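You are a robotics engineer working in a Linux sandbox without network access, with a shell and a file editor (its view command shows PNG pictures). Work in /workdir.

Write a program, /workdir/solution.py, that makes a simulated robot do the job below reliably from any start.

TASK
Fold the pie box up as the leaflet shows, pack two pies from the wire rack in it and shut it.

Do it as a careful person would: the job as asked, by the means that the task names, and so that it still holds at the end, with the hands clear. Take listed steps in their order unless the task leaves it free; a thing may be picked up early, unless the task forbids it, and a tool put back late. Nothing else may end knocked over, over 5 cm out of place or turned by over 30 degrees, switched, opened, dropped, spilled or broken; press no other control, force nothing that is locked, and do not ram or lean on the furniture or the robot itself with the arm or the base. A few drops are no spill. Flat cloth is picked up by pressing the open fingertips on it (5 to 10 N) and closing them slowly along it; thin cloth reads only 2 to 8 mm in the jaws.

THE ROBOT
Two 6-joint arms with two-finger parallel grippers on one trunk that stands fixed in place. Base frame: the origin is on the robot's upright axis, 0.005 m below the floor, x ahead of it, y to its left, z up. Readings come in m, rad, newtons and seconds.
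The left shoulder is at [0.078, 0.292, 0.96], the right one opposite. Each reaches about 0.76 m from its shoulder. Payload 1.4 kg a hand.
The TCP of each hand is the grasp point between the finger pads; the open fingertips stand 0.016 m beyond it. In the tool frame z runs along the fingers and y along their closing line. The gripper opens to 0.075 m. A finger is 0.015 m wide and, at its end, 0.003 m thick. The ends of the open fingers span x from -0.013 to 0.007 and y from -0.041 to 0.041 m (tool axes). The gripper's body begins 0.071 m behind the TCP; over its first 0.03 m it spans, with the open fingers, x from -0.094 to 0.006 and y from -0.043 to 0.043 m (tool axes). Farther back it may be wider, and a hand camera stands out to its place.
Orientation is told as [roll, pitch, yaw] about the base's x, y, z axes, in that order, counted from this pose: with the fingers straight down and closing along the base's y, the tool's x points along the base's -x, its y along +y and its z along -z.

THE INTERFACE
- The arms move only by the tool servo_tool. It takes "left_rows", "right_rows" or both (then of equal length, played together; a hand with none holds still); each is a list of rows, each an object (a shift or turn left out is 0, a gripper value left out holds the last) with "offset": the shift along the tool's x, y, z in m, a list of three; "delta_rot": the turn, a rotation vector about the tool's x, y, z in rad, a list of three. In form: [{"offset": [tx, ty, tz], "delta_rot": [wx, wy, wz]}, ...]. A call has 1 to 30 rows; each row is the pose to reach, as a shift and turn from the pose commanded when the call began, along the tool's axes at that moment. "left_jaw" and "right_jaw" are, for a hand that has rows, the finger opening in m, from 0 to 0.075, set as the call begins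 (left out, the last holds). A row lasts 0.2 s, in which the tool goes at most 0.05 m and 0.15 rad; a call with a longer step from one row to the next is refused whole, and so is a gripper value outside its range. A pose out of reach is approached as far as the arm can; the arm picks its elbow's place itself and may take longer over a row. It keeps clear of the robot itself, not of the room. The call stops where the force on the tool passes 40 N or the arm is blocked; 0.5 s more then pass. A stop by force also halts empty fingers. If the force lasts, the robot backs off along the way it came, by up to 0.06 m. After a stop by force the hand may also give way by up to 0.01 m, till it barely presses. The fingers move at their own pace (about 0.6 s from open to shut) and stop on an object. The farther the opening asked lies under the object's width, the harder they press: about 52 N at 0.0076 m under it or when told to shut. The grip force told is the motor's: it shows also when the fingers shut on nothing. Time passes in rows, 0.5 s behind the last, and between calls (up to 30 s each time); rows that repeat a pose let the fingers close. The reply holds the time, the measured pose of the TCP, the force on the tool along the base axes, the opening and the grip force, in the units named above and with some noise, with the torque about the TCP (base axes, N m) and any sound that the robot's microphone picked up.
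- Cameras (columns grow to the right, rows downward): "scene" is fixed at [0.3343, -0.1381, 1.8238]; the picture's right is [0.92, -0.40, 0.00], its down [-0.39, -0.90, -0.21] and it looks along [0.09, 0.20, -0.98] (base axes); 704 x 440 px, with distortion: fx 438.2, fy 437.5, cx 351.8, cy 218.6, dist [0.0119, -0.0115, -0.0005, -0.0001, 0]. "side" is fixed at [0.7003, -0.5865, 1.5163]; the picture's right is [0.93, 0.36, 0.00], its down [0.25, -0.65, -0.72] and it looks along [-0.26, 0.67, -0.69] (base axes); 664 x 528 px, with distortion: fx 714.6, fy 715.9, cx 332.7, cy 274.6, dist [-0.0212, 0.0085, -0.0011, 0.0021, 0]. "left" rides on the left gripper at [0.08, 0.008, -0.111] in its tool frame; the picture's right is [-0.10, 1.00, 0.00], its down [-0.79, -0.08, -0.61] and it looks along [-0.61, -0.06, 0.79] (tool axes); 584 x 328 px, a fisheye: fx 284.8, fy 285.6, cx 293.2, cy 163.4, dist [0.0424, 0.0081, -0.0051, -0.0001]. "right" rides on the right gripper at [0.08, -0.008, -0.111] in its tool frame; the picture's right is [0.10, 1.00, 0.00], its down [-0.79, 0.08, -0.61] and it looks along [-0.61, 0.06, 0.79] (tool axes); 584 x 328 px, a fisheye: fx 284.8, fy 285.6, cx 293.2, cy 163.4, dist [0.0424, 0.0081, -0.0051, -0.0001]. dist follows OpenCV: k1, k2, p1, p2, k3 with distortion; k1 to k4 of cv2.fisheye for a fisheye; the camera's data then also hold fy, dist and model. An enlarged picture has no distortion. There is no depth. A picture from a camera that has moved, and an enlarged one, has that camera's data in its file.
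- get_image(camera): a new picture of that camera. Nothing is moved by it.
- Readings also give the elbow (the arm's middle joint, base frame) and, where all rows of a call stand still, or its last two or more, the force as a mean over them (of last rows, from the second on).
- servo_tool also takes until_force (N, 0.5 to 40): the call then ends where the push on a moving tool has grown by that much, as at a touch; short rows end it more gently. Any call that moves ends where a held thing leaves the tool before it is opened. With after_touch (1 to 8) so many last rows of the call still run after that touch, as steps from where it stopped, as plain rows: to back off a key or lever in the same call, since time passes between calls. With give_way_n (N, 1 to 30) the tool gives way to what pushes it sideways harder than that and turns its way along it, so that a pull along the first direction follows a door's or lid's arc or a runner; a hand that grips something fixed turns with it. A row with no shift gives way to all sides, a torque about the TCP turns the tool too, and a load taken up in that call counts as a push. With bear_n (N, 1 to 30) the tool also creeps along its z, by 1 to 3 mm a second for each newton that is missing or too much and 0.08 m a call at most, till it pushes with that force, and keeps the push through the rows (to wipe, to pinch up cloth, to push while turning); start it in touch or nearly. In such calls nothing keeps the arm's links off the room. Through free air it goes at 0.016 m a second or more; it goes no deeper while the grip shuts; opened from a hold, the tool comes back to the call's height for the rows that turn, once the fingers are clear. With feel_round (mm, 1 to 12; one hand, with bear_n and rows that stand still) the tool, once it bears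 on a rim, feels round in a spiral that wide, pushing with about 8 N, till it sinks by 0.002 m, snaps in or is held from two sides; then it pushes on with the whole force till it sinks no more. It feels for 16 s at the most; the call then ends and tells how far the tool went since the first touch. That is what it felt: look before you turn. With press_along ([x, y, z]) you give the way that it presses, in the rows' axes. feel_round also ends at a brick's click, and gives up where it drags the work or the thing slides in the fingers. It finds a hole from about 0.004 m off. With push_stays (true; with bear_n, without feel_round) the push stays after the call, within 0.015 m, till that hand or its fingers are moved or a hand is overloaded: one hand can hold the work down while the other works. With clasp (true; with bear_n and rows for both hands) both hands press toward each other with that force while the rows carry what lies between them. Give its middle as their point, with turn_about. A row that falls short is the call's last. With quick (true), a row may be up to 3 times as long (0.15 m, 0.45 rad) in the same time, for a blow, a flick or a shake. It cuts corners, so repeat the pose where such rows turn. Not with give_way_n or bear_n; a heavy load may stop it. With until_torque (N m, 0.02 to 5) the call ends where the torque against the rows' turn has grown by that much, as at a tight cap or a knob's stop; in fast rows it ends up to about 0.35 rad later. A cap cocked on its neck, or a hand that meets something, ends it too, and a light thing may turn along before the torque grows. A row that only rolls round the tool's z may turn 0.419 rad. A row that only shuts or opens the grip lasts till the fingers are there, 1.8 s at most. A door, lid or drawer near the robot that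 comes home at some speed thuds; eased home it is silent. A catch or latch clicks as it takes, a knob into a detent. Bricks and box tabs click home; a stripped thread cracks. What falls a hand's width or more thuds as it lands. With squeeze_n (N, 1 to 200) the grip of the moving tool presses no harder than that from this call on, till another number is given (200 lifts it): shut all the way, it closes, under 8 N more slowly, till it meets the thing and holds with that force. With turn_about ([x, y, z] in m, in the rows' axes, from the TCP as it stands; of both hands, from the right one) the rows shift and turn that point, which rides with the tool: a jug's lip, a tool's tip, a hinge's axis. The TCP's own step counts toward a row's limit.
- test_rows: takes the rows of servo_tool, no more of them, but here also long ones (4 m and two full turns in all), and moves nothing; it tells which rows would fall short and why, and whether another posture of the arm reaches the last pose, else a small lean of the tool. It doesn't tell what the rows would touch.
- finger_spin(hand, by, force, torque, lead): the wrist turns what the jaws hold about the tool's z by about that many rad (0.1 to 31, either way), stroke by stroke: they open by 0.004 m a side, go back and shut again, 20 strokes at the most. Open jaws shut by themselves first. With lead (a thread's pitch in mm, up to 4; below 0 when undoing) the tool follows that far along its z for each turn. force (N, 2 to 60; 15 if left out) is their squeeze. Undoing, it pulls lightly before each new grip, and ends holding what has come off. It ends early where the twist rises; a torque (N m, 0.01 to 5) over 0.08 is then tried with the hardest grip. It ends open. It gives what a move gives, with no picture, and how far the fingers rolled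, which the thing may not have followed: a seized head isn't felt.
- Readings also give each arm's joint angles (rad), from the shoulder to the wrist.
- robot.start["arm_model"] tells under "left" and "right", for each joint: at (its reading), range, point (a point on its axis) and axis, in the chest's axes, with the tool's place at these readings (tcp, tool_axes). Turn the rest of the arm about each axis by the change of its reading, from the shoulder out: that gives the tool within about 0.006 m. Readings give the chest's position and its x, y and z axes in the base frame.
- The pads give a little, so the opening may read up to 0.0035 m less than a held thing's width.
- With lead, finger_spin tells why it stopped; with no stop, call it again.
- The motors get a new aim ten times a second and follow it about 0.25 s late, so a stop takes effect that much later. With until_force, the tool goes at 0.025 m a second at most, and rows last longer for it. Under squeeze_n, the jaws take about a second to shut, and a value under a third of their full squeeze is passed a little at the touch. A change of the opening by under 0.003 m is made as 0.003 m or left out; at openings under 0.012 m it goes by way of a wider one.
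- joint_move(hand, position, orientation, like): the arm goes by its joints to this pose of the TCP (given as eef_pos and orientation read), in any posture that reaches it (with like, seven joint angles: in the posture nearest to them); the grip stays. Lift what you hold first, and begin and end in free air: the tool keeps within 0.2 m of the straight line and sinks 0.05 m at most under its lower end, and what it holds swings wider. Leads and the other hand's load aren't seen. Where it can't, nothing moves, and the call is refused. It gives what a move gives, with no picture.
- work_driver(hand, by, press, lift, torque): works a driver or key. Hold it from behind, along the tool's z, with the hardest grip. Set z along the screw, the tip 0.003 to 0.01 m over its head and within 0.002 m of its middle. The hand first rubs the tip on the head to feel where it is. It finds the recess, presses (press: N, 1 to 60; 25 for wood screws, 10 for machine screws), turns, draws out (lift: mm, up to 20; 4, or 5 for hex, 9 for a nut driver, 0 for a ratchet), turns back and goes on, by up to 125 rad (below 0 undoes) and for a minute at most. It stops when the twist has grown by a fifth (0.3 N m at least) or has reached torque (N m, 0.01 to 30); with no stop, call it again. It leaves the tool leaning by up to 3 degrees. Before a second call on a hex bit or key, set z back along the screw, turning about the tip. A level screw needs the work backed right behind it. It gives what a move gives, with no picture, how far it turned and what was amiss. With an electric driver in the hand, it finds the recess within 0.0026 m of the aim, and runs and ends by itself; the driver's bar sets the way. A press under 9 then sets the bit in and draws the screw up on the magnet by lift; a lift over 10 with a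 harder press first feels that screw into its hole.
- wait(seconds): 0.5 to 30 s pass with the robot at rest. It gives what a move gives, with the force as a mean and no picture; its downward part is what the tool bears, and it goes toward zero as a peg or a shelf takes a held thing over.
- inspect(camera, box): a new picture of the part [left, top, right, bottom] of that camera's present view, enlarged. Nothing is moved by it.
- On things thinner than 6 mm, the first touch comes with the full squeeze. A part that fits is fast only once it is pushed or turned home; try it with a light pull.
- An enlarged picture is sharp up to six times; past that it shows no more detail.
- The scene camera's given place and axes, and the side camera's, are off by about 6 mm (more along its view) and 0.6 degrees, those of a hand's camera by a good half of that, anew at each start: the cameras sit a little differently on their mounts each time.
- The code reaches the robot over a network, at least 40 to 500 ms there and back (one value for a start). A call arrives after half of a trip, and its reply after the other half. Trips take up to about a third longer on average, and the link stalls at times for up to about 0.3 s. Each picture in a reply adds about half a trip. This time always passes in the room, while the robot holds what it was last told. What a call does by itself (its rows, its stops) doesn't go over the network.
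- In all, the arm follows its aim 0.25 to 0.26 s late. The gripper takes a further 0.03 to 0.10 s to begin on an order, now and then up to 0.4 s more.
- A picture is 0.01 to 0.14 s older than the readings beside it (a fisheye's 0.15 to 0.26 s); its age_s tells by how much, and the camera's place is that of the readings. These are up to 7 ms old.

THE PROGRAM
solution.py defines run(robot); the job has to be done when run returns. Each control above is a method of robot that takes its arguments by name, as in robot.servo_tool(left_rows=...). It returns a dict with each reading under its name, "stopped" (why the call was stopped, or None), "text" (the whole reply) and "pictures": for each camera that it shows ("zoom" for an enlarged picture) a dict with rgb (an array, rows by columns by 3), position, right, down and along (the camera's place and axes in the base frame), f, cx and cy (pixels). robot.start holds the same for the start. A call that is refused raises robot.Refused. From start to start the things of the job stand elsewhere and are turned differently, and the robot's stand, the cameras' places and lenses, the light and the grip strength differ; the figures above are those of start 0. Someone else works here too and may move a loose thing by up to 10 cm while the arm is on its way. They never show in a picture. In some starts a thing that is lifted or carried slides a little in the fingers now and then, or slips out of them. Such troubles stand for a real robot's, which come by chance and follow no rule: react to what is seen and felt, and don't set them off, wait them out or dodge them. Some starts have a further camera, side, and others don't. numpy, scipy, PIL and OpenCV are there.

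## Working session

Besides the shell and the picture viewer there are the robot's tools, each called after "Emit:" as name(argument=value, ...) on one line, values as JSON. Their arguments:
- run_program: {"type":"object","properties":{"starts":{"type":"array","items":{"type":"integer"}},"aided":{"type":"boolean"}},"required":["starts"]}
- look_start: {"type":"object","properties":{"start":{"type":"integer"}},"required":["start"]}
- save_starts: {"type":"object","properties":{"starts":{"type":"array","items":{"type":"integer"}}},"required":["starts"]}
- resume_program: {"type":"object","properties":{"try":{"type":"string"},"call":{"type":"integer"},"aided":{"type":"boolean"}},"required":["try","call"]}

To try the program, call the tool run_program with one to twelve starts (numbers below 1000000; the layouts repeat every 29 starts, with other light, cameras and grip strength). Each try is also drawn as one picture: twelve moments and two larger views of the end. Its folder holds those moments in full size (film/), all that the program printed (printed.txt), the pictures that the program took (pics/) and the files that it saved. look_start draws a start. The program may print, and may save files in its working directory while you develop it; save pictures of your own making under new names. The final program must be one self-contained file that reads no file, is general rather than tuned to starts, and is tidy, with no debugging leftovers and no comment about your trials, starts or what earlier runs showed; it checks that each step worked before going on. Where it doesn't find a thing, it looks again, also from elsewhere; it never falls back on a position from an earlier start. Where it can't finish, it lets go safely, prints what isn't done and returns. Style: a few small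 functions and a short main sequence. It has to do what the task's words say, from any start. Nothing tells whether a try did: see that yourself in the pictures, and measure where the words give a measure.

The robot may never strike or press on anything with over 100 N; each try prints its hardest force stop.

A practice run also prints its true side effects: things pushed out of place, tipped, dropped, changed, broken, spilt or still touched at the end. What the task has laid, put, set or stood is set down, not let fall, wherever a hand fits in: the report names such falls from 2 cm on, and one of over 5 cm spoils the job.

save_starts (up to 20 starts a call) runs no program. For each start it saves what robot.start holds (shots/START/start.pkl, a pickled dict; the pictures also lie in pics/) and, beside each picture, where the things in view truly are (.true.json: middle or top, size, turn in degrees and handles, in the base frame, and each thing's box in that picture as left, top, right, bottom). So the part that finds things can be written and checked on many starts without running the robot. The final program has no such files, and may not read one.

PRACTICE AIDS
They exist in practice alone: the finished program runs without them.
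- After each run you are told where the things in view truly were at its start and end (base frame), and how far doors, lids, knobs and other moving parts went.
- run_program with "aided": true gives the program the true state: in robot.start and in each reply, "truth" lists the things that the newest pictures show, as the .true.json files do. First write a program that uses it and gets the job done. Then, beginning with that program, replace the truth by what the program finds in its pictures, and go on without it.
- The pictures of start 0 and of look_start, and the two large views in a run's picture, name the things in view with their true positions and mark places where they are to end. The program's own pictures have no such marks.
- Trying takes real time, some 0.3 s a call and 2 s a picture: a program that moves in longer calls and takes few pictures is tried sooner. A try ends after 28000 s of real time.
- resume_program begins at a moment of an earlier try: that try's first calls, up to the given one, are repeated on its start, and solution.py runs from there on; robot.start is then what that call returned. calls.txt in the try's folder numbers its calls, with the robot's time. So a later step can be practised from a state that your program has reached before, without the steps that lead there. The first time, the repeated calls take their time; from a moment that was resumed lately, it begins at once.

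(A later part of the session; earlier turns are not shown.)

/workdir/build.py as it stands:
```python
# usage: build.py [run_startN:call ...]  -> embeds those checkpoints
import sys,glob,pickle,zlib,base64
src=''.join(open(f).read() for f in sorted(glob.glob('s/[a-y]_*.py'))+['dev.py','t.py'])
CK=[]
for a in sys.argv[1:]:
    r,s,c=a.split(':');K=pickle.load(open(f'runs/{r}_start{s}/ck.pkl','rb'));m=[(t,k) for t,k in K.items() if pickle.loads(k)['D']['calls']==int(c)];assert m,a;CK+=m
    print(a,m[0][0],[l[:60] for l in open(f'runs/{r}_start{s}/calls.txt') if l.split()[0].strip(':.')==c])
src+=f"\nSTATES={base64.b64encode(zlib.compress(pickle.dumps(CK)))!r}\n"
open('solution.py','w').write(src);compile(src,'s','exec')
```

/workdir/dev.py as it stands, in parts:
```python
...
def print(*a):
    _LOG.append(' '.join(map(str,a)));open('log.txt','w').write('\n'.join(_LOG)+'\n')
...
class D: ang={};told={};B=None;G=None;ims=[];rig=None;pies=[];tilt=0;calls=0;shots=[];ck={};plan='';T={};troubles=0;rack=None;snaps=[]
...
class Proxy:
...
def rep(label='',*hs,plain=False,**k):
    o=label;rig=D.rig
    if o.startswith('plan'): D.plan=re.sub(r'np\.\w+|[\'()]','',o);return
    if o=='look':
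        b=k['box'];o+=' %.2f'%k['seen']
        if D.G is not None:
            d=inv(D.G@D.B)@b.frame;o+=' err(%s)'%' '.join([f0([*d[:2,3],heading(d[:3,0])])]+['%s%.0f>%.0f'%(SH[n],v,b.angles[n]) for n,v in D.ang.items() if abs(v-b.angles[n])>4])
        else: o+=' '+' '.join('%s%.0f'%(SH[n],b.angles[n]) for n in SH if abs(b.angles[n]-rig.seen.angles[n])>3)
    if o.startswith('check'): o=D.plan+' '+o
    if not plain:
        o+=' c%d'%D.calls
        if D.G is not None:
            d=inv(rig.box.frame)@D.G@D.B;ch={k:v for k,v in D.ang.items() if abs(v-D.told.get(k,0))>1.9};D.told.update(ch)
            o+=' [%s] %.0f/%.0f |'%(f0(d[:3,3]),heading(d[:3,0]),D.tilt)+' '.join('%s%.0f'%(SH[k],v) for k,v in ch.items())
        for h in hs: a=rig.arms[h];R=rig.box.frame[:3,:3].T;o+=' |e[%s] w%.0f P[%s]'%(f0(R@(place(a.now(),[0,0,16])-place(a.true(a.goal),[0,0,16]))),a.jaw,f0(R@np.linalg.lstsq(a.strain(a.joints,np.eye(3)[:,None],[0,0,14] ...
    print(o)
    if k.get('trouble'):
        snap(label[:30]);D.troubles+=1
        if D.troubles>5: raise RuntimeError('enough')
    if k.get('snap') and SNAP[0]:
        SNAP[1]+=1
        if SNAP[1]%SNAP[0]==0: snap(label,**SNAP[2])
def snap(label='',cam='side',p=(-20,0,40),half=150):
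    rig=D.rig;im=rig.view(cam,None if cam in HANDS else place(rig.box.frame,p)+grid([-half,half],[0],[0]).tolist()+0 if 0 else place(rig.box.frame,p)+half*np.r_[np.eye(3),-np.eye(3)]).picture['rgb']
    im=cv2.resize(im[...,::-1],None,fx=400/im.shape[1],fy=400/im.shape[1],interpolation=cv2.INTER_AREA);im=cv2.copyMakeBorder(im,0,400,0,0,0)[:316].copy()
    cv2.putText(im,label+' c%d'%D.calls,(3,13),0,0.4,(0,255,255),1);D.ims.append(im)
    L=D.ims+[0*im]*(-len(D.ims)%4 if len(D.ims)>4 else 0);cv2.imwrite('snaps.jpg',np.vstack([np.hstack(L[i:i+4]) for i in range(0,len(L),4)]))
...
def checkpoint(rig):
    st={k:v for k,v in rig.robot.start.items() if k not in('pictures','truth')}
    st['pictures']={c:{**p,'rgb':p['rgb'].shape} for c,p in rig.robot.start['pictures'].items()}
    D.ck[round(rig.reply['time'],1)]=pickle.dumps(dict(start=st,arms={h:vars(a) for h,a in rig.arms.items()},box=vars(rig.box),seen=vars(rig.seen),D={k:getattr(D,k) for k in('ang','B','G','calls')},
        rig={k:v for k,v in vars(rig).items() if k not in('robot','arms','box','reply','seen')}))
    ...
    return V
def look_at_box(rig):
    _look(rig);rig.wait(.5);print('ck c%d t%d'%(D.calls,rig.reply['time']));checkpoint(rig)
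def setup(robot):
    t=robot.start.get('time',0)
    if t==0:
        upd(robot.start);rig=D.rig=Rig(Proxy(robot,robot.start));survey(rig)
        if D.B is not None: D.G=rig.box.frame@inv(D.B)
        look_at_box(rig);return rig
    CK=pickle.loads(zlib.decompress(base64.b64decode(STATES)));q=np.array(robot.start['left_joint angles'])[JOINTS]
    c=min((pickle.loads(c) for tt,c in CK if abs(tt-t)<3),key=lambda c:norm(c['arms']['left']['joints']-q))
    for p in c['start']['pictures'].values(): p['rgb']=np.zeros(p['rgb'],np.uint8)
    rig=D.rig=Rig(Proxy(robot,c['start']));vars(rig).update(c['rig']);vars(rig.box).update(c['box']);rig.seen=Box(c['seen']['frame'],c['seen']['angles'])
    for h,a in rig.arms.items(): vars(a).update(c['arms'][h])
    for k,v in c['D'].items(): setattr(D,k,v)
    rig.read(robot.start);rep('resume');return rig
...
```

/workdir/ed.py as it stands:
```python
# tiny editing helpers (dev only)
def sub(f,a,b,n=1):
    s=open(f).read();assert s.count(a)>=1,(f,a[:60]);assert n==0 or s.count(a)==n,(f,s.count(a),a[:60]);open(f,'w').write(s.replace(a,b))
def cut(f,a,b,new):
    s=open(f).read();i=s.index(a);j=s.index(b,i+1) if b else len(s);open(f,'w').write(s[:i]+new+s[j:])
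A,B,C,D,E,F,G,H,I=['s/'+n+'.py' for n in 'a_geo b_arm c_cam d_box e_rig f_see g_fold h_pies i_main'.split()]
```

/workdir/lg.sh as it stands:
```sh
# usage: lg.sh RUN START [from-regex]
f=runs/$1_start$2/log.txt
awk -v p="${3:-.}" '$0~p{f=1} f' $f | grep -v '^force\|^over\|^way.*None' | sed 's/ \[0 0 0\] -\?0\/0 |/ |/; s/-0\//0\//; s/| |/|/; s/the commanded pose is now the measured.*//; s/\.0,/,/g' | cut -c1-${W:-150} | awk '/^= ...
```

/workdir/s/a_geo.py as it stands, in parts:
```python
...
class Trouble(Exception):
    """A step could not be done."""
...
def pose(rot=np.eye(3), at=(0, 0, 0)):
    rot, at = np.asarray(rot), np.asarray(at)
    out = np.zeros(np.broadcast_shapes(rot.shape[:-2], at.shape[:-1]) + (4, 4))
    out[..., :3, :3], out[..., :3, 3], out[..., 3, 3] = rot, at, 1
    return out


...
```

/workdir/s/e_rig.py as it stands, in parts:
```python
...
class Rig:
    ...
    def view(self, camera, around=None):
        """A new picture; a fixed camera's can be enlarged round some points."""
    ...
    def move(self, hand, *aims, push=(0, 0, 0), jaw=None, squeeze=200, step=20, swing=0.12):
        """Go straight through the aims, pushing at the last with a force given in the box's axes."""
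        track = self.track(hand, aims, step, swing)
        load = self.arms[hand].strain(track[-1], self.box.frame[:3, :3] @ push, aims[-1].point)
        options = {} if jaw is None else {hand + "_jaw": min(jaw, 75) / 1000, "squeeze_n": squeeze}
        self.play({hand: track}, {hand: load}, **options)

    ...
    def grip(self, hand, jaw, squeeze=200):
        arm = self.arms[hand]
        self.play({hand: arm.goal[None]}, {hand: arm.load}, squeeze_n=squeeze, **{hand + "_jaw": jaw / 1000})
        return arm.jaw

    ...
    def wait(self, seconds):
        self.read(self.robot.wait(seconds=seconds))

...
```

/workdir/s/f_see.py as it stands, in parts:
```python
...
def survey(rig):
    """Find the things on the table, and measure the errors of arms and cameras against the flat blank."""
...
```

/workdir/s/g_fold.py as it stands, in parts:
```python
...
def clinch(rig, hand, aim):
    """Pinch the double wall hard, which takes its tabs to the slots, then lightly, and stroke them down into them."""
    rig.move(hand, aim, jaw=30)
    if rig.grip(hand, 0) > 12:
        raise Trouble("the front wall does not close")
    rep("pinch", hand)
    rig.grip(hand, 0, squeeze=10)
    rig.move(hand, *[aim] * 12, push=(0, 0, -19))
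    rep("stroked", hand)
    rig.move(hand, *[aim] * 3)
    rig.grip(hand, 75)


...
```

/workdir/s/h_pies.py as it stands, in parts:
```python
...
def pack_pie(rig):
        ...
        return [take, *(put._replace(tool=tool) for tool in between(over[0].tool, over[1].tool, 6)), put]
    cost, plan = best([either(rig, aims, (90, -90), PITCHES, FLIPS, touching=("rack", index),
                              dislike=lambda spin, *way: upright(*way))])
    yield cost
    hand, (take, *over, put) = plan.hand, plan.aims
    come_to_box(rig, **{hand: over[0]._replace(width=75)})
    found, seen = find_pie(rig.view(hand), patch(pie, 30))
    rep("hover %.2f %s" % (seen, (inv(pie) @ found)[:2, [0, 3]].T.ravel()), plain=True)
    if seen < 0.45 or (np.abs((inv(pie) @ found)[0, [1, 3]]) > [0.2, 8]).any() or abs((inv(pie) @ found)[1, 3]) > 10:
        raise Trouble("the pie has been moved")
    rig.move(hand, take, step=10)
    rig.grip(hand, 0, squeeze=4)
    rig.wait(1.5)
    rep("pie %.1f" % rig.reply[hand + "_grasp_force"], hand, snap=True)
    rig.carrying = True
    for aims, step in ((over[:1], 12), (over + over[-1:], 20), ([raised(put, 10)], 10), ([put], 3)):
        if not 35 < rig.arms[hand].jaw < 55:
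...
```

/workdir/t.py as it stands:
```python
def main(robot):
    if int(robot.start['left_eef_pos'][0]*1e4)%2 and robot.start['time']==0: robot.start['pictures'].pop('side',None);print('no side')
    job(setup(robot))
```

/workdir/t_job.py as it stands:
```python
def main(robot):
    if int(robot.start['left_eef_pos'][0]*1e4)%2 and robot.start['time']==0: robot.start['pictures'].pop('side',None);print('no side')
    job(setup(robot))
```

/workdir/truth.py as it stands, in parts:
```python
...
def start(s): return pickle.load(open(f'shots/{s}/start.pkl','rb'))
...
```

```bash
cd /workdir && cat > e1.py <<'E'
from ed import *
sub(G,'''    rig.move(hand, aim, jaw=30)
    if rig.grip(hand, 0) > 12:
        raise Trouble("the front wall does not close")
''','''    for _ in range(7):
        rig.move(hand, aim, jaw=28)
        rig.move(hand, *[aim] * 6, jaw=0)
        if rig.arms[hand].jaw < 12:
            break
        rep("repinch", hand)
    else:
        raise Trouble("the front wall does not close")
''')
sub(G,'"""Pinch the double wall hard, which takes its tabs to the slots, then lightly, and stroke them down into them."""','"""Hard pinches walk the inner wall\'s tabs to the slots; a light pinch then strokes them down into them."""')
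sub(H,'''    if seen < 0.45 or (np.abs((inv(pie) @ found)[0, [1, 3]]) > [0.2, 8]).any() or abs((inv(pie) @ found)[1, 3]) > 10:''',
'''    if seen < 0.45 or (np.abs((inv(pie) @ found)[[0, 0, 1], [1, 3, 3]]) > [0.25, 10, 18]).any():''')
sub('dev.py',"rig=D.rig;im=rig.view(cam,","rig=copy(D.rig);rig.mounts={**rig.mounts,'side':pose()};cam=cam if cam in rig.robot.start['pictures'] else 'scene';im=rig.view(cam,")
cut('dev.py',"def look_at_box(rig):","def setup(","")
sub('dev.py',"    if o=='look':","    if o.startswith('=='): rig.wait(.5);o+=' ck%d'%D.calls;checkpoint(rig)\n    if o=='look':")
sub('dev.py',"rig=D.rig=Rig(Proxy(robot,robot.start));survey(rig)","rig=D.rig=Rig(Proxy(robot,robot.start))\n        if int(robot.start['left_eef_pos'][1]*1e4)%2: rig.mounts.pop('side',None);print('no side')\n        survey(rig)")
sub('dev.py',"if o.startswith('check'): o=D.plan+' '+o","if o.startswith('check'):\n        a,b,c=map(float,o.split()[1:]);o=D.plan+(' '+o)*(b-a>.04 or a<.35);D.plan=''")
open('t.py','w').write("def main(robot):\n    job(setup(robot))\n")
E
python3 e1.py; cp t.py t_job.py; python3 build.py; cat s/a_geo.py | head -30
```

```text
import re
from collections import namedtuple
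from contextlib import suppress
from copy import copy
from itertools import chain, product

import cv2
import numpy as np
from numpy.linalg import inv, norm
from scipy.optimize import least_squares
from scipy.spatial import KDTree
from scipy.spatial.distance import cdist
from scipy.spatial.transform import Rotation

HANDS = ("left", "right")
DOWN = np.diag([-1.0, 1.0, -1.0])


class Trouble(Exception):
    """A step could not be done."""


# ---------------------------------------------------------------- poses

def pose(rot=np.eye(3), at=(0, 0, 0)):
    rot, at = np.asarray(rot), np.asarray(at)
    out = np.zeros(np.broadcast_shapes(rot.shape[:-2], at.shape[:-1]) + (4, 4))
    out[..., :3, :3], out[..., :3, 3], out[..., 3, 3] = rot, at, 1
    return out
```

Emit:
run_program(starts=[12,31,34,42,53,55], aided=true)

```text
start 12: the program ran to its end; ended at 2149 s after 1150 calls; force stops 0; side effects: bx rack was pushed out of place; picture: runs/068_start12/film.png
truly, at the start (base frame, m): pie box middle [0.376, 0.159, 0.727], turned 4.0 degrees; pie middle [0.391, -0.166, 0.755], turned -136.0 degrees; pie box inside top [0.376, 0.16, 0.729], turned 4.0 degrees; pie middle [0.458, -0.11, 0.754], turned -143.0 degrees; wire rack middle [0.425, -0.138, 0.734], turned 130.0 degrees; pie box left side middle [0.269, 0.152, 0.727], turned to 0.0 degrees (shut 90.0, open 0.0); pie box inner wall middle [0.386, 0.007, 0.727], turned to -0.0 degrees (shut 90.0, open 0.0); pie box left back ear middle [0.263, 0.246, 0.727], turned to 0.0 degrees (shut 90.0, open 0.0); pie box wall top middle [0.384, 0.035, 0.727], turned to -0.0 degrees (shut 90.0, open 0.0); pie box left front ear middle [0.275, 0.057, 0.727], turned to -0.0 degrees (shut 90.0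, open 0.0); pie box back wall middle [0.37, 0.253, 0.727], turned to -0.0 degrees (shut 90.0, open 0.0); pie box front wall middle [0.382, 0.064, 0.727], turned to -0.0 degrees (shut 90.0, open 0.0); pie box left lid wing middle [0.268, 0.339, 0.727], turned to 0.0 degrees (shut 90.0, open 0.0); pie box right side middle [0.483, 0.165, 0.727], turned to -0.0 degrees (shut 90.0, open 0.0); pie box lid middle [0.364, 0.342, 0.727], turned to -0.0 degrees (shut 90.0, open 0.0); pie box right back ear middle [0.477, 0.259, 0.727], turned to 0.0 degrees (shut 90.0, open 0.0)
truly, at the end (base frame, m): pie box middle [0.5, -0.124, 0.727], turned -23.0 degrees; pie middle [0.537, -0.128, 0.743], turned 161.0 degrees; pie box inside top [0.501, -0.123, 0.729], turned -23.0 degrees; pie middle [0.473, -0.103, 0.743], turned 158.0 degrees; napkin middle [0.507, -0.396, 0.746], its own corners [[0.451, -0.421, 0.728], [0.52, -0.485, 0.732], [0.565, -0.444, 0.731], [0.497, -0.273, 0.728]], 27% lying open; wire rack middle [0.424, -0.272, 0.734], turned 158.0 degrees; pie box wall top middle [0.475, -0.185, 0.778], turned to 93.2 degrees (shut 90.0, open 0.0); pie box left front ear middle [0.427, -0.165, 0.753], turned to 89.6 degrees (shut 90.0, open 0.0); pie box front wall middle [0.474, -0.188, 0.753], turned to 89.5 degrees (shut 90.0, open 0.0); pie box inner wall middle [0.476, -0.182, 0.753], turned to 86.0 degrees (shut 90.0, open 0.0); pie box right front ear middle [0.523, -0.205, 0.753], turned to 89.6 degrees (shut 90.0, open 0.0)
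truly, parts that move: pie box left side turns from 90 (shut) to 0 (open) degrees: 0 at the start, 0 to 148.7 on the way, 89.5 at the end; pie box inner wall turns from 90 (shut) to 0 (open) degrees: -0 at the start, -0.1 to 107.4 on the way, 86 at the end; pie box left back ear turns from 90 (shut) to 0 (open) degrees: 0 at the start, -36.3 to 159.5 on the way, 91.6 at the end; pie box wall top turns from 90 (shut) to 0 (open) degrees: -0 at the start, -0.1 to 98.2 on the way, 93.2 at the end; pie box left front ear turns from 90 (shut) to 0 (open) degrees: -0 at the start, -36.3 to 159.6 on the way, 89.6 at the end; pie box back wall turns from 90 (shut) to 0 (open) degrees: -0 at the start, -1.1 to 91 on the way, 47 at the end; pie box front wall turns from 90 (shut) to 0 (open) degrees: -0 at the start, -1.1 to 90.6 on the way, 89.5 at the end; pie box left lid wing turns from 90 (shut) to 0 (open) degrees: 0 at the start, 0 to 153.9 on the way, 78.2 at the end

start 31: the program ran to its end; ended at 2366 s after 998 calls; force stops 1, the hardest at 43 N; side effects: none; picture: runs/068_start31/film.png
truly, at the start (base frame, m): pie box middle [0.491, 0.314, 0.735], turned 47.0 degrees; pie middle [0.712, 0.156, 0.762], turned -70.0 degrees; pie box inside top [0.489, 0.315, 0.737], turned 47.0 degrees; pie middle [0.746, 0.075, 0.763], turned -63.0 degrees; pie box left back ear middle [0.349, 0.301, 0.735], turned to 0.0 degrees (shut 90.0, open 0.0); pie box left lid wing middle [0.288, 0.372, 0.735], turned to 0.0 degrees (shut 90.0, open 0.0); pie box back wall middle [0.422, 0.379, 0.735], turned to -0.0 degrees (shut 90.0, open 0.0); pie box lid middle [0.356, 0.44, 0.735], turned to 0.0 degrees (shut 90.0, open 0.0); pie box left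 side middle [0.417, 0.236, 0.735], turned to 0.0 degrees (shut 90.0, open 0.0); pie box lid flap middle [0.295, 0.499, 0.735], turned to 0.0 degrees (shut 90.0, open 0.0); pie box right lid wing middle [0.42, 0.513, 0.735], turned to 0.0 degrees (shut 90.0, open 0.0); pie box right back ear middle [0.495, 0.457, 0.735], turned to 0.0 degrees (shut 90.0, open 0.0); pie box left front ear middle [0.487, 0.171, 0.735], turned to -0.0 degrees (shut 90.0, open 0.0); pie box right side middle [0.564, 0.392, 0.735], turned to -0.0 degrees (shut 90.0, open 0.0); pie box front wall middle [0.56, 0.249, 0.735], turned to -0.0 degrees (shut 90.0, open 0.0); pie box wall top middle [0.581, 0.23, 0.735], turned to -0.0 degrees (shut 90.0, open 0.0)
truly, at the end (base frame, m): pie box middle [0.509, 0.056, 0.735], turned 32.0 degrees; pie middle [0.533, 0.083, 0.75], turned -147.0 degrees; pie box inside top [0.508, 0.057, 0.737], turned 32.0 degrees; pie middle [0.476, 0.049, 0.751], turned -148.0 degrees; teal t-shirt middle [-0.065, 0.637, 0.757], its own corners (two of the hem, then the upper outer ends) [[-0.1, 0.553, 0.736], [-0.011, 0.577, 0.749], [0.039, 0.633, 0.745], [-0.168, 0.667, 0.735]], the middle of its top edge [0.023, 0.706, 0.748], 24% lying open
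truly, parts that move: pie box left back ear turns from 90 (shut) to 0 (open) degrees: 0 at the start, -33.1 to 159.4 on the way, 90.7 at the end; pie box left lid wing turns from 90 (shut) to 0 (open) degrees: 0 at the start, 0 to 152.7 on the way, 77.8 at the end; pie box back wall turns from 90 (shut) to 0 (open) degrees: -0 at the start, -1 to 90.2 on the way, 48.9 at the end; pie box lid turns from 90 (shut) to 0 (open) degrees: 0 at the start, -2.7 to 67.4 on the way, 37.9 at the end; pie box left side turns from 90 (shut) to 0 (open) degrees: 0 at the start, 0 to 148 on the way, 89.2 at the end; pie box lid flap turns from 90 (shut) to 0 (open) degrees: 0 at the start, -11.6 to 102.6 on the way, 51.5 at the end; pie box right lid wing turns from 90 (shut) to 0 (open) degrees: 0 at the start, 0 to 154.4 on the way, 89.6 at the end; pie box right back ear turns from 90 (shut) to 0 (open) degrees: 0 at the start, -24.4 to 159.5 on the way, 90.6 at the end

start 34: the program ran to its end; ended at 2076 s after 984 calls; force stops 0; side effects: bx rack was pushed out of place; picture: runs/068_start34/film.png
truly, at the start (base frame, m): pie box middle [0.43, 0.155, 0.727], turned 32.0 degrees; pie middle [0.702, -0.114, 0.755], turned 11.0 degrees; pie box inside top [0.429, 0.156, 0.729], turned 32.0 degrees; pie middle [0.614, -0.125, 0.754], turned 4.0 degrees; pie box back wall middle [0.38, 0.235, 0.727], turned to -0.0 degrees (shut 90.0, open 0.0); pie box left back ear middle [0.29, 0.178, 0.727], turned to 0.0 degrees (shut 90.0, open 0.0); pie box lid middle [0.333, 0.311, 0.727], turned to 0.0 degrees (shut 90.0, open 0.0); pie box left lid wing middle [0.25, 0.263, 0.727], turned to 0.0 degrees (shut 90.0, open 0.0); pie box left side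 middle [0.339, 0.098, 0.727], turned to 0.0 degrees (shut 90.0, open 0.0); pie box right back ear middle [0.471, 0.291, 0.727], turned to 0.0 degrees (shut 90.0, open 0.0); pie box right lid wing middle [0.413, 0.365, 0.727], turned to 0.0 degrees (shut 90.0, open 0.0); pie box lid flap middle [0.288, 0.383, 0.727], turned to 0.0 degrees (shut 90.0, open 0.0); pie box right side middle [0.521, 0.212, 0.727], turned to -0.0 degrees (shut 90.0, open 0.0); pie box front wall middle [0.48, 0.074, 0.727], turned to -0.0 degrees (shut 90.0, open 0.0); pie box left front ear middle [0.39, 0.018, 0.727], turned to -0.0 degrees (shut 90.0, open 0.0); pie box wall top middle [0.496, 0.05, 0.727], turned to -0.0 degrees (shut 90.0, open 0.0)
truly, at the end (base frame, m): pie box middle [0.395, 0.149, 0.727], turned 6.0 degrees; pie middle [0.428, 0.156, 0.742], turned 5.0 degrees; pie box inside top [0.395, 0.151, 0.729], turned 6.0 degrees; pie middle [0.362, 0.15, 0.742], turned 7.0 degrees; pie box lid flap middle [0.37, 0.383, 0.822], turned to 58.3 degrees (shut 90.0, open 0.0); pie box left lid wing middle [0.3, 0.309, 0.794], turned to 88.1 degrees (shut 90.0, open 0.0); pie box lid middle [0.377, 0.322, 0.775], turned to -0.9 degrees (shut 90.0, open 0.0); teal t-shirt middle [0.057, 0.653, 0.749], its own corners (two of the hem, then the upper outer ends) [[0.006, 0.577, 0.727], [0.097, 0.583, 0.741], [0.157, 0.627, 0.737], [-0.038, 0.702, 0.727]], the middle of its top edge [0.157, 0.703, 0.74], 24% lying open; pie box right lid wing middle [0.454, 0.325, 0.794], turned to 89.4 degrees (shut 90.0, open 0.0); pie box left back ear middle [0.336, 0.209, 0.752], turned to 90.2 degrees (shut 90.0, open 0.0); pie box back wall middle [0.385, 0.241, 0.738], turned to 25.1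 degrees (shut 90.0, open 0.0); pie box right back ear middle [0.441, 0.22, 0.753], turned to 90.4 degrees (shut 90.0, open 0.0); pie box left side middle [0.315, 0.141, 0.753], turned to 91.5 degrees (shut 90.0, open 0.0)
truly, parts that move: pie box back wall turns from 90 (shut) to 0 (open) degrees: -0 at the start, -1.3 to 78.6 on the way, 25.1 at the end; pie box left back ear turns from 90 (shut) to 0 (open) degrees: 0 at the start, -25.9 to 159.2 on the way, 90.2 at the end; pie box lid turns from 90 (shut) to 0 (open) degrees: 0 at the start, -0.9 to 2.5 on the way, -0.9 at the end; pie box left lid wing turns from 90 (shut) to 0 (open) degrees: 0 at the start, 0 to 153.4 on the way, 88.1 at the end; pie box left side turns from 90 (shut) to 0 (open) degrees: 0 at the start, 0 to 145.5 on the way, 91.5 at the end; pie box right back ear turns from 90 (shut) to 0 (open) degrees: 0 at the start, -25.3 to 159.5 on the way, 90.4 at the end; pie box right lid wing turns from 90 (shut) to 0 (open) degrees: 0 at the start, 0 to 154.7 on the way, 89.4 at the end; pie box lid flap turns from 90 (shut) to 0 (open) degrees: 0 at the start, -13 to 103.9 on the way, 58.3 at the end

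start 42: the program ran to its end; ended at 2102 s after 1003 calls; force stops 0; side effects: bx rack was pushed out of place; picture: runs/068_start42/film.png
truly, at the start (base frame, m): pie box middle [0.443, 0.043, 0.729], turned 8.0 degrees; pie middle [0.692, -0.088, 0.755], turned 53.0 degrees; pie box inside top [0.443, 0.045, 0.73], turned 8.0 degrees; pie middle [0.634, -0.154, 0.755], turned 46.0 degrees; pie box left front ear middle [0.349, -0.065, 0.729], turned to -0.0 degrees (shut 90.0, open 0.0); pie box left back ear middle [0.324, 0.123, 0.729], turned to 0.0 degrees (shut 90.0, open 0.0); pie box left lid wing middle [0.323, 0.216, 0.729], turned to 0.0 degrees (shut 90.0, open 0.0); pie box left side middle [0.337, 0.029, 0.729], turned to 0.0 degrees (shut 90.0, open 0.0); pie box back wall middle [0.43, 0.137, 0.729], turned to -0.0 degrees (shut 90.0, open 0.0); pie box inner wall middle [0.463, -0.107, 0.729], turned to -0.0 degrees (shut 90.0, open 0.0); pie box wall top middle [0.459, -0.079, 0.729], turned to -0.0 degrees (shut 90.0, open 0.0); pie box front wall middle [0.455, -0.05, 0.729], turned to -0.0 degrees (shut 90.0, open 0.0); pie box lid middle [0.418, 0.226, 0.729], turned to -0.0 degrees (shut 90.0, open 0.0); pie box lid flap middle [0.407, 0.31, 0.729], turned to 0.0 degrees (shut 90.0, open 0.0); pie box right back ear middle [0.536, 0.151, 0.729], turned to 0.0 degrees (shut 90.0, open 0.0); pie box right lid wing middle [0.513, 0.242, 0.729], turned to 0.0 degrees (shut 90.0, open 0.0)
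truly, at the end (base frame, m): pie box middle [0.377, 0.039, 0.729], turned 18.0 degrees; pie middle [0.417, -0.019, 0.795], turned 30.0 degrees; pie box inside top [0.376, 0.04, 0.73], turned 18.0 degrees; pie middle [0.519, -0.134, 0.755], turned 50.0 degrees; teal t-shirt middle [0.06, 0.566, 0.75], its own corners (two of the hem, then the upper outer ends) [[0.004, 0.494, 0.729], [0.096, 0.493, 0.742], [0.159, 0.533, 0.738], [-0.031, 0.622, 0.728]], the middle of its top edge [0.164, 0.608, 0.741], 24% lying open; pie box lid flap middle [0.306, 0.259, 0.832], turned to 54.9 degrees (shut 90.0, open 0.0); pie box lid middle [0.324, 0.202, 0.781], turned to 0.2 degrees (shut 90.0, open 0.0); pie box left lid wing middle [0.252, 0.173, 0.8], turned to 88.0 degrees (shut 90.0, open 0.0); pie box right lid wing middle [0.4, 0.22, 0.8], turned to 89.8 degrees (shut 90.0, open 0.0); wire rack middle [0.488, -0.166, 0.734], turned -44.0 degrees
truly, parts that move: pie box left front ear turns from 90 (shut) to 0 (open) degrees: -0 at the start, -40.2 to 159.2 on the way, 89.6 at the end; pie box left back ear turns from 90 (shut) to 0 (open) degrees: 0 at the start, -40.2 to 160.1 on the way, 89.3 at the end; pie box left lid wing turns from 90 (shut) to 0 (open) degrees: 0 at the start, 0 to 151 on the way, 88 at the end; pie box left side turns from 90 (shut) to 0 (open) degrees: 0 at the start, 0 to 149.6 on the way, 91.5 at the end; pie box back wall turns from 90 (shut) to 0 (open) degrees: -0 at the start, -2.1 to 80.9 on the way, 27.2 at the end; pie box inner wall turns from 90 (shut) to 0 (open) degrees: -0 at the start, -0 to 110.4 on the way, 87.9 at the end; pie box wall top turns from 90 (shut) to 0 (open) degrees: -0 at the start, -0.1 to 98.4 on the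 way, 91.3 at the end; pie box front wall turns from 90 (shut) to 0 (open) degrees: -0 at the start, -1.5 to 90.6 on the way, 89.4 at the end

start 53: the program ran to its end; ended at 1399 s after 691 calls; force stops 0; side effects: none; picture: runs/068_start53/film.png
truly, at the start (base frame, m): pie box middle [0.451, 0.182, 0.739], turned 50.0 degrees; pie middle [0.612, -0.008, 0.765], turned -171.0 degrees; pie box inside top [0.45, 0.183, 0.741], turned 50.0 degrees; pie middle [0.7, -0.001, 0.765], turned -178.0 degrees; pie box back wall middle [0.378, 0.243, 0.739], turned to -0.0 degrees (shut 90.0, open 0.0); pie box lid middle [0.31, 0.3, 0.739], turned to -0.0 degrees (shut 90.0, open 0.0); pie box left back ear middle [0.31, 0.16, 0.739], turned to 0.0 degrees (shut 90.0, open 0.0); pie box right back ear middle [0.448, 0.324, 0.739], turned to 0.0 degrees (shut 90.0, open 0.0); pie box left lid wing middle [0.246, 0.229, 0.739], turned to 0.0 degrees (shut 90.0, open 0.0); pie box right lid wing middle [0.37, 0.376, 0.739], turned to 0.0 degrees (shut 90.0, open 0.0); pie box left side middle [0.382, 0.1, 0.739], turned to 0.0 degrees (shut 90.0, open 0.0); pie box right side middle [0.52, 0.263, 0.739], turned to -0.0 degrees (shut 90.0, open 0.0); pie box lid flap middle [0.245, 0.355, 0.739], turned to 0.0 degrees (shut 90.0, open 0.0); pie box front wall middle [0.523, 0.12, 0.739], turned to -0.0 degrees (shut 90.0, open 0.0); pie box left front ear middle [0.455, 0.038, 0.739], turned to -0.0 degrees (shut 90.0, open 0.0); pie box right front ear middle [0.592, 0.202, 0.739], turned to -0.0 degrees (shut 90.0, open 0.0)
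truly, at the end (base frame, m): pie box middle [0.39, 0.19, 0.747], turned -4.0 degrees; pie middle [0.612, -0.008, 0.765], turned -171.0 degrees; pie box inside top [0.39, 0.192, 0.748], turned -4.0 degrees; pie middle [0.7, -0.001, 0.765], turned -178.0 degrees; pie box left lid wing middle [0.307, 0.383, 0.741], turned to 0.2 degrees (shut 90.0, open 0.0); pie box lid flap middle [0.408, 0.458, 0.74], turned to -0.0 degrees (shut 90.0, open 0.0); pie box lid middle [0.402, 0.373, 0.741], turned to -3.0 degrees (shut 90.0, open 0.0); pie box left back ear middle [0.342, 0.261, 0.764], turned to 90.2 degrees (shut 90.0, open 0.0); teal t-shirt middle [-0.036, 0.632, 0.761], its own corners (two of the hem, then the upper outer ends) [[-0.074, 0.55, 0.739], [0.015, 0.57, 0.753], [0.067, 0.624, 0.749], [-0.138, 0.665, 0.739]], the middle of its top edge [0.054, 0.698, 0.752], 24% lying open; pie box back wall middle [0.396, 0.284, 0.74], turned to 8.8 degrees (shut 90.0, open 0.0); box leaflet middle [0.552, 0.528, 0.87], turned -41.0 degrees; pie box left side middle [0.309, 0.198, 0.772], turned to 91.5 degrees (shut 90.0, open 0.0); pie box right lid wing middle [0.498, 0.37, 0.741], turned to 0.5 degrees (shut 90.0, open 0.0); pie box right back ear middle [0.446, 0.254, 0.764], turned to 90.4 degrees (shut 90.0, open 0.0); pie box left front ear middle [0.334, 0.131, 0.779], turned to 89.6 degrees (shut 90.0, open 0.0); pie box wall top middle [0.385, 0.13, 0.805], turned to 89.9 degrees (shut 90.0, open 0.0)
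truly, parts that move: pie box back wall turns from 90 (shut) to 0 (open) degrees: -0 at the start, -1.8 to 76.9 on the way, 8.8 at the end; pie box lid turns from 90 (shut) to 0 (open) degrees: -0 at the start, -3.3 to 4.4 on the way, -3 at the end; pie box left back ear turns from 90 (shut) to 0 (open) degrees: 0 at the start, -24.7 to 159.4 on the way, 90.2 at the end; pie box right back ear turns from 90 (shut) to 0 (open) degrees: 0 at the start, -39.8 to 159.8 on the way, 90.4 at the end; pie box left lid wing turns from 90 (shut) to 0 (open) degrees: 0 at the start, 0 to 0.2 on the way, 0.2 at the end; pie box right lid wing turns from 90 (shut) to 0 (open) degrees: 0 at the start, 0 to 0.5 on the way, 0.5 at the end; pie box left side turns from 90 (shut) to 0 (open) degrees: 0 at the start, 0 to 145.1 on the way, 91.5 at the end; pie box right side turns from 90 (shut) to 0 (open) degrees: -0 at the start, -0 to 149.5 on the way, 91.5 at the end

start 55: the program ran to its end; ended at 2330 s after 1112 calls; force stops 0; side effects: none; picture: runs/068_start55/film.png
truly, at the start (base frame, m): pie box middle [0.339, 0.125, 0.738], turned 23.0 degrees; pie middle [0.609, -0.05, 0.765], turned 25.0 degrees; pie box inside top [0.338, 0.127, 0.74], turned 23.0 degrees; pie middle [0.526, -0.082, 0.765], turned 18.0 degrees; pie box back wall middle [0.302, 0.212, 0.738], turned to -0.0 degrees (shut 90.0, open 0.0); pie box left side middle [0.24, 0.083, 0.738], turned to 0.0 degrees (shut 90.0, open 0.0); pie box left back ear middle [0.204, 0.17, 0.738], turned to 0.0 degrees (shut 90.0, open 0.0); pie box front wall middle [0.376, 0.038, 0.738], turned to -0.0 degrees (shut 90.0, open 0.0); pie box right side middle [0.438, 0.167, 0.738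], turned to -0.0 degrees (shut 90.0, open 0.0); pie box right back ear middle [0.4, 0.254, 0.738], turned to 0.0 degrees (shut 90.0, open 0.0); pie box lid middle [0.267, 0.295, 0.738], turned to 0.0 degrees (shut 90.0, open 0.0); pie box left front ear middle [0.278, -0.004, 0.738], turned to -0.0 degrees (shut 90.0, open 0.0); pie box wall top middle [0.387, 0.012, 0.738], turned to -0.0 degrees (shut 90.0, open 0.0); pie box left lid wing middle [0.177, 0.26, 0.738], turned to 0.0 degrees (shut 90.0, open 0.0); pie box right front ear middle [0.475, 0.08, 0.738], turned to -0.0 degrees (shut 90.0, open 0.0); pie box right lid wing middle [0.354, 0.335, 0.738], turned to 0.0 degrees (shut 90.0, open 0.0)
truly, at the end (base frame, m): pie box middle [0.367, 0.144, 0.738], turned 4.0 degrees; pie middle [0.4, 0.152, 0.754], turned 5.0 degrees; pie box inside top [0.367, 0.146, 0.74], turned 4.0 degrees; pie middle [0.566, -0.071, 0.765], turned 25.0 degrees; pie box lid flap middle [0.349, 0.38, 0.831], turned to 55.9 degrees (shut 90.0, open 0.0); pie box left lid wing middle [0.277, 0.307, 0.804], turned to 89.1 degrees (shut 90.0, open 0.0); pie box lid middle [0.354, 0.318, 0.785], turned to -0.4 degrees (shut 90.0, open 0.0); pie box right lid wing middle [0.431, 0.319, 0.804], turned to 89.8 degrees (shut 90.0, open 0.0); teal t-shirt middle [-0.038, 0.643, 0.76], its own corners (two of the hem, then the upper outer ends) [[-0.088, 0.567, 0.739], [0.003, 0.574, 0.752], [0.063, 0.618, 0.748], [-0.134, 0.692, 0.738]], the middle of its top edge [0.062, 0.694, 0.751], 24% lying open; box leaflet middle [0.526, 0.421, 0.87], turned -39.0 degrees; pie box left back ear middle [0.31, 0.205, 0.763], turned to 90.1 degrees (shut 90.0, open 0.0); pie box back wall middle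 [0.36, 0.236, 0.749], turned to 23.9 degrees (shut 90.0, open 0.0); pie box right back ear middle [0.414, 0.214, 0.763], turned to 89.7 degrees (shut 90.0, open 0.0); pie box left side middle [0.287, 0.138, 0.764], turned to 91.5 degrees (shut 90.0, open 0.0)
truly, parts that move: pie box back wall turns from 90 (shut) to 0 (open) degrees: -0 at the start, -1.5 to 78.8 on the way, 23.9 at the end; pie box left side turns from 90 (shut) to 0 (open) degrees: 0 at the start, 0 to 150.8 on the way, 91.5 at the end; pie box left back ear turns from 90 (shut) to 0 (open) degrees: 0 at the start, -44.6 to 159.3 on the way, 90.1 at the end; pie box front wall turns from 90 (shut) to 0 (open) degrees: -0 at the start, -2.2 to 90.5 on the way, 89.5 at the end; pie box right side turns from 90 (shut) to 0 (open) degrees: -0 at the start, -0 to 151.8 on the way, 91.5 at the end; pie box right back ear turns from 90 (shut) to 0 (open) degrees: 0 at the start, -48.5 to 158.5 on the way, 89.7 at the end; pie box lid turns from 90 (shut) to 0 (open) degrees: 0 at the start, -2.7 to 2.2 on the way, -0.4 at the end; pie box left front ear turns from 90 (shut) to 0 (open) degrees: -0 at the start, -44.7 to 160.1 on the way, 89.6 at the end
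```

```bash
cd /workdir; for s in 12 31 34 42 53 55; do echo "## $s: $(grep -c '^==' runs/068_start$s/log.txt) steps"; done; sh lg.sh 068 12 "== pack_pie"; sh lg.sh 068 31 "== pull_rack"; sh lg.sh 068 34 "== pull_rack"
```

```text
## 12: 32 steps
## 31: 29 steps
## 34: 32 steps
## 42: 31 steps
## 53: 21 steps
## 55: 34 steps

== pack_pie () ck776 plan 0.75 [l, 0.75, 90, 30, 1]; hover 0.74 [ 1.   0.   2.7 -4.5]; pie 4.2 c785 [2 -2 0] 0/0 |e[-1 -1 2] w42 P[0 0 0]; set c789 [2 -2 0] 0/0 |e[-1 0 1] w42 P[0 0 0]; look 0.48 err(-2 2 0 WT94>90 IW85>90) c797 [1 0 0] -1/0 |; rack 0.57; pie 0.99; pie 0.91; 
== pack_pie () ck806 plan 0.35 [r, 0.35, 90, -10, 1]; hover 0.97 [ 1.  -0.   0.1  1.3]; pie 4.4 c814 [2 -2 0] 0/0 |e[0 1 0] w42 P[0 0 0]; set c818 [2 -2 0] 0/0 |e[1 1 2] w42 P[0 0 -1]; look 0.46 err(-2 2 0 WT94>90 IW85>90) c827 [2 -2 0] 0/0 |; rack 0.57; pie 0.98; pie 0.97; 
== shut_lid () ck836 plan 0.37 [l, 0.09, 0, 1, r, 0.09, 0, 0, 55]; released c861 [30 2 0] -5/0 |LW86 |e[16 10 11] w71 P[7 1 -11]; tucked c891 [57 -4 0] -4/0 |e[0 1 2] w51 P[2 0 -8]; pressed c894 [58 -4 0] -4/0 |e[-1 1 6] w46 P[3 0 -11]; up c895 [66 -5 0] -4/0 |BW79 LID23 |e[-5 0 -1] w46 P[1 0 0]; look 0.40 err(13 1 -3 IW85>90 BW79>61 LID20>2 LW86>81 FL55>62 RW89>96) c901 [50 -4 0] -1/0 |LID20; look 0.38 err(-2 1 0 IW85>90 BW48>59 LID20>5 FL55>61 RW89>96) c907 [3 -1 0] 0/0 |BW48; 
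== shut_lid () ck908 plan 0.33 [l, 0.08, 15, 1, r, 0.05, 0, 0, 55]; released c932 [32 -2 0] -8/0 |LB98 |e[16 5 11] w74 P[7 2 -8]; tucked c970 [47 0 0] -10/0 |e[-1 5 8] w52 P[8 2 -21]; pressed c977 [48 0 0] -10/0 |e[-2 7 14] w48 P[9 3 -23]; up c978 [48 0 0] -10/0 |LB92 RB92 LID27 |e[-8 3 -4] w48 P[1 0 0]; look 0.41 err(19 -1 -5 IW86>90 BW89>56 LID20>8 FL50>59) c984 [26 3 0] -5/0 |LID20; look 0.44 err(-3 1 0 IW86>90 BW48>53 LID20>13) c990 [3 0 0] 0/0 |BW48; 
== shut_lid () ck991 plan 0.31 [l, 0.11, 15, 1, r, 0.02, 0, 0, 55]; released c1014 [35 -2 0] -15/0 |LB98 |e[21 10 11] w70 P[5 2 -7]; tucked c1045 [56 -9 0] -19/0 |e[0 2 3] w51 P[2 0 -7]; pressed c1048 [67 -14 0] -19/0 |e[0 0 -4] w46 P[2 0 -7]; up c1049 [74 -22 0] -18/0 |BW75 |e[-1 -2 -2] w46 P[1 0 0]; look 0.40 err(7 -1 0 IW86>90 BW75>51 LID20>16) c1055 [64 -19 0] -18/0 |; look 0.41 err(7 -1 0 IW86>90 BW75>50) c1061 [-7 1 0] 0/0 |; 
== shut_lid () ck1062 plan 0.52 [l, 0.27, 30, 1, r, 0.07, 0, 20, 55]; released c1085 [13 10 0] -7/0 |e[2 14 12] w70 P[10 5 -9]; TROUBLE the card did not give way as it should c1138 [15 9 0] -6/0 |e[-7 14 22] w60 P[11 9 -22] |e[-1 0 0] w0 P[0 0 0]; look 0.43 err(-2 -2 0) c1147 [17 12 0] -6/0 |LB92 RB92 BW47 LID21; EXC Trouble(Trouble('the card did not give way as it should')) [('run', 1702), ('main', 1707), ('job', 1612), ('close_lid', 1607), ('attempt', 1560)]; END [('-11 35 16', 0), ('-9 -33 16', 0)] LS90 RS91 LF90 LB92 RB92 FW90 WT93 IW86 BW47 LID21 LW78 FL50 RW89 RF90; 

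== pull_rack () ck800 dragged c808 [1 -1 0] 0/0 |e[-7 0 -1] w0 P[-3 0 -11]; look 0.56 err(-1 1 0) c816 [1 -1 0] 0/0 |; rack 0.71; pie 1.00; pie 1.00; 
== pack_pie () ck825 plan 0.74 [l, 0.74, 90, 30, 1]; hover 0.67 [ 1.   0.  -0.4 -8.5]; pie 4.2 c833 [1 -1 0] 0/0 |e[-1 0 -1] w42 P[0 -1 1]; set c837 [1 -1 0] 0/0 |e[-2 -1 0] w42 P[0 0 0]; look 0.57 err(-1 1 0) c845 [1 -1 0] 0/0 |; rack 0.65; pie 1.00; pie 0.91; 
== pack_pie () ck854 plan 0.33 [l, 0.33, 90, 20, 1]; hover 0.75 [ 1.   0.  -1.  -3.2]; pie 3.4 c862 [1 0 0] 0/0 |e[1 3 2] w43 P[0 0 0]; set c866 [1 -1 0] 0/0 |e[-1 0 2] w43 P[0 0 -1]; look 0.57 err(-1 1 0) c874 [1 -1 0] 0/0 |; rack 0.64; pie 0.95; pie 0.94; 
== return_rack () ck883 dragged c890 [1 0 0] 0/0 |e[2 -1 -1] w0 P[4 0 -10]; look 0.58 err(-1 1 0) c898 [1 0 0] 0/0 |; rack 0.57; 
== shut_lid () ck903 plan 1.78 [l, 0.64, -30, 1, r, 1.02, -25, -20, 55]; NOTE c930 ['stopped in row 2 (left hand): the force on the tool passed its limit at 43 N (the readings are from after the stop); ; TROUBLE stopped in row 2 (left hand): the force on the tool passed its limit at 43 N (the readings are from after the stop); ; look 0.39 err(-1 0 0 BW14>33 LID34>0 FL52>85) c941 [46 -14 0] -3/0 |BW14 LID34; look 0.40 err(-1 0 0 BW14>34 LID34>0 FL52>83) c947 [1 0 0] 0/0 |; 
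== shut_lid () ck948 plan 1.17 [l, 0.49, -30, 1, r, 0.56, -25, -20, 55]; TROUBLE out of reach c974 [39 -6 0] -7/0 |e[16 -1 -2] w71 P[3 -1 -8] |e[-2 -7 -6] w0 P[1 0 -1]; look 0.29 err(-1 0 0 BW49>131 LID38>-0 FL52>120 LW78>85) c983 [57 -9 0] -7/0 |BW49 LID38; spot 0.22; spot 0.16; spot 0.17; EXC Trouble('the box is not in sight') [('run', 1702), ('main', 1707), ('job', 1612), ('close_lid', 1607), ('attempt', 1558), ('look_at_box', 1029), (; END [('-10 34 15', 0), ('-12 -32 16', 0)] LS89 RS89 LF90 LB91 RB91 FW89 WT90 BW49 LID38 FL52 LW78 RW90 RF90 IW89; 

== pull_rack () ck776 way 1.1 [385 150 -85]; plan 0.00 [l, 0, left side, -20, 0, -1]; led c783 [-57 -23 0] -24/0 |e[3 1 0] w2 P[0 0 0]; look 0.49 err(-1 0 0) c791 [2 2 0] 1/0 |; dragged c798 [1 -1 0] 0/0 |e[-4 -4 1] w0 P[-3 -2 -11]; look 0.49 err(-1 0 0) c806 [1 0 0] 0/0 |; rack 0.64; pie 1.00; pie 1.00; 
== pack_pie () ck815 plan 1.17 [r, 1.17, -90, 40, 1]; hover 0.59 [ 1.  -0.  -1.  -5.8]; pie 4.3 c823 [1 -1 0] 0/0 |e[2 0 1] w42 P[0 1 -1]; set c827 [1 0 0] 0/0 |e[2 0 1] w42 P[-1 0 -1]; look 0.49 err(-1 1 0) c835 [2 1 0] 0/0 |; rack 0.62; pie 1.00; pie 1.00; 
== pack_pie () ck844 plan 0.45 [r, 0.45, -90, 30, 1]; hover 0.72 [ 1.   0.  -1.6 -8. ]; pie 3.6 c852 [1 0 0] 0/0 |e[-2 3 3] w42 P[0 0 -1]; NOTE c853 ['stopped in row 3 (right hand): the held thing left the tool; ; TROUBLE stopped in row 3 (right hand): the held thing left the tool; ; look 0.49 err(-1 1 0) c864 [1 -1 0] 0/0 |; rack 0.62; pie 1.00; pie 1.00; 
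== pack_pie () ck873 plan 0.45 [r, 0.45, -90, 30, 1]; hover 0.71 [ 1.   0.  -0.2 -7.6]; pie 3.8 c881 [1 0 0] 0/0 |e[-1 -1 -1] w42 P[0 -1 1]; set c885 [1 0 0] 0/0 |e[0 0 4] w42 P[-1 0 -1]; look 0.49 err(-1 0 0) c893 [1 -1 0] 0/0 |; rack 0.67; pie 1.00; pie 0.97; 
== return_rack () ck902 dragged c909 [1 0 0] 0/0 |e[-8 4 2] w0 P[2 3 -9]; look 0.49 err(-1 1 0) c917 [1 0 0] 0/0 |; rack 0.57; 
== return_rack () ck922 dragged c929 [1 -1 0] 0/0 |e[0 8 2] w0 P[0 3 -8]; look 0.49 err(-1 1 0) c937 [1 -1 0] 0/0 |; rack 0.59; 
== return_rack () ck942 dragged c949 [1 -1 0] 0/0 |e[-5 1 1] w0 P[1 4 -10]; look 0.49 err(-1 1 0) c957 [1 -1 0] 0/0 |; rack 0.59; 
== return_rack () ck962 dragged c969 [1 -1 0] 0/0 |e[-2 -2 1] w0 P[2 5 -11]; look 0.49 err(-1 1 0) c977 [1 -1 0] 0/0 |; rack 0.58; EXC Trouble('it did not stay as it should') [('run', 1702), ('main', 1707), ('job', 1612), ('pack_pies', 1603), ('attempt', 1560)]; END [('-3 33 15', 0), ('-4 -33 15', 0)] LS92 RS89 LF90 LB90 RB90 FW89 WT90 BW25 LID-1 FL58 LW88 RW89 RF90 IW89; 
```

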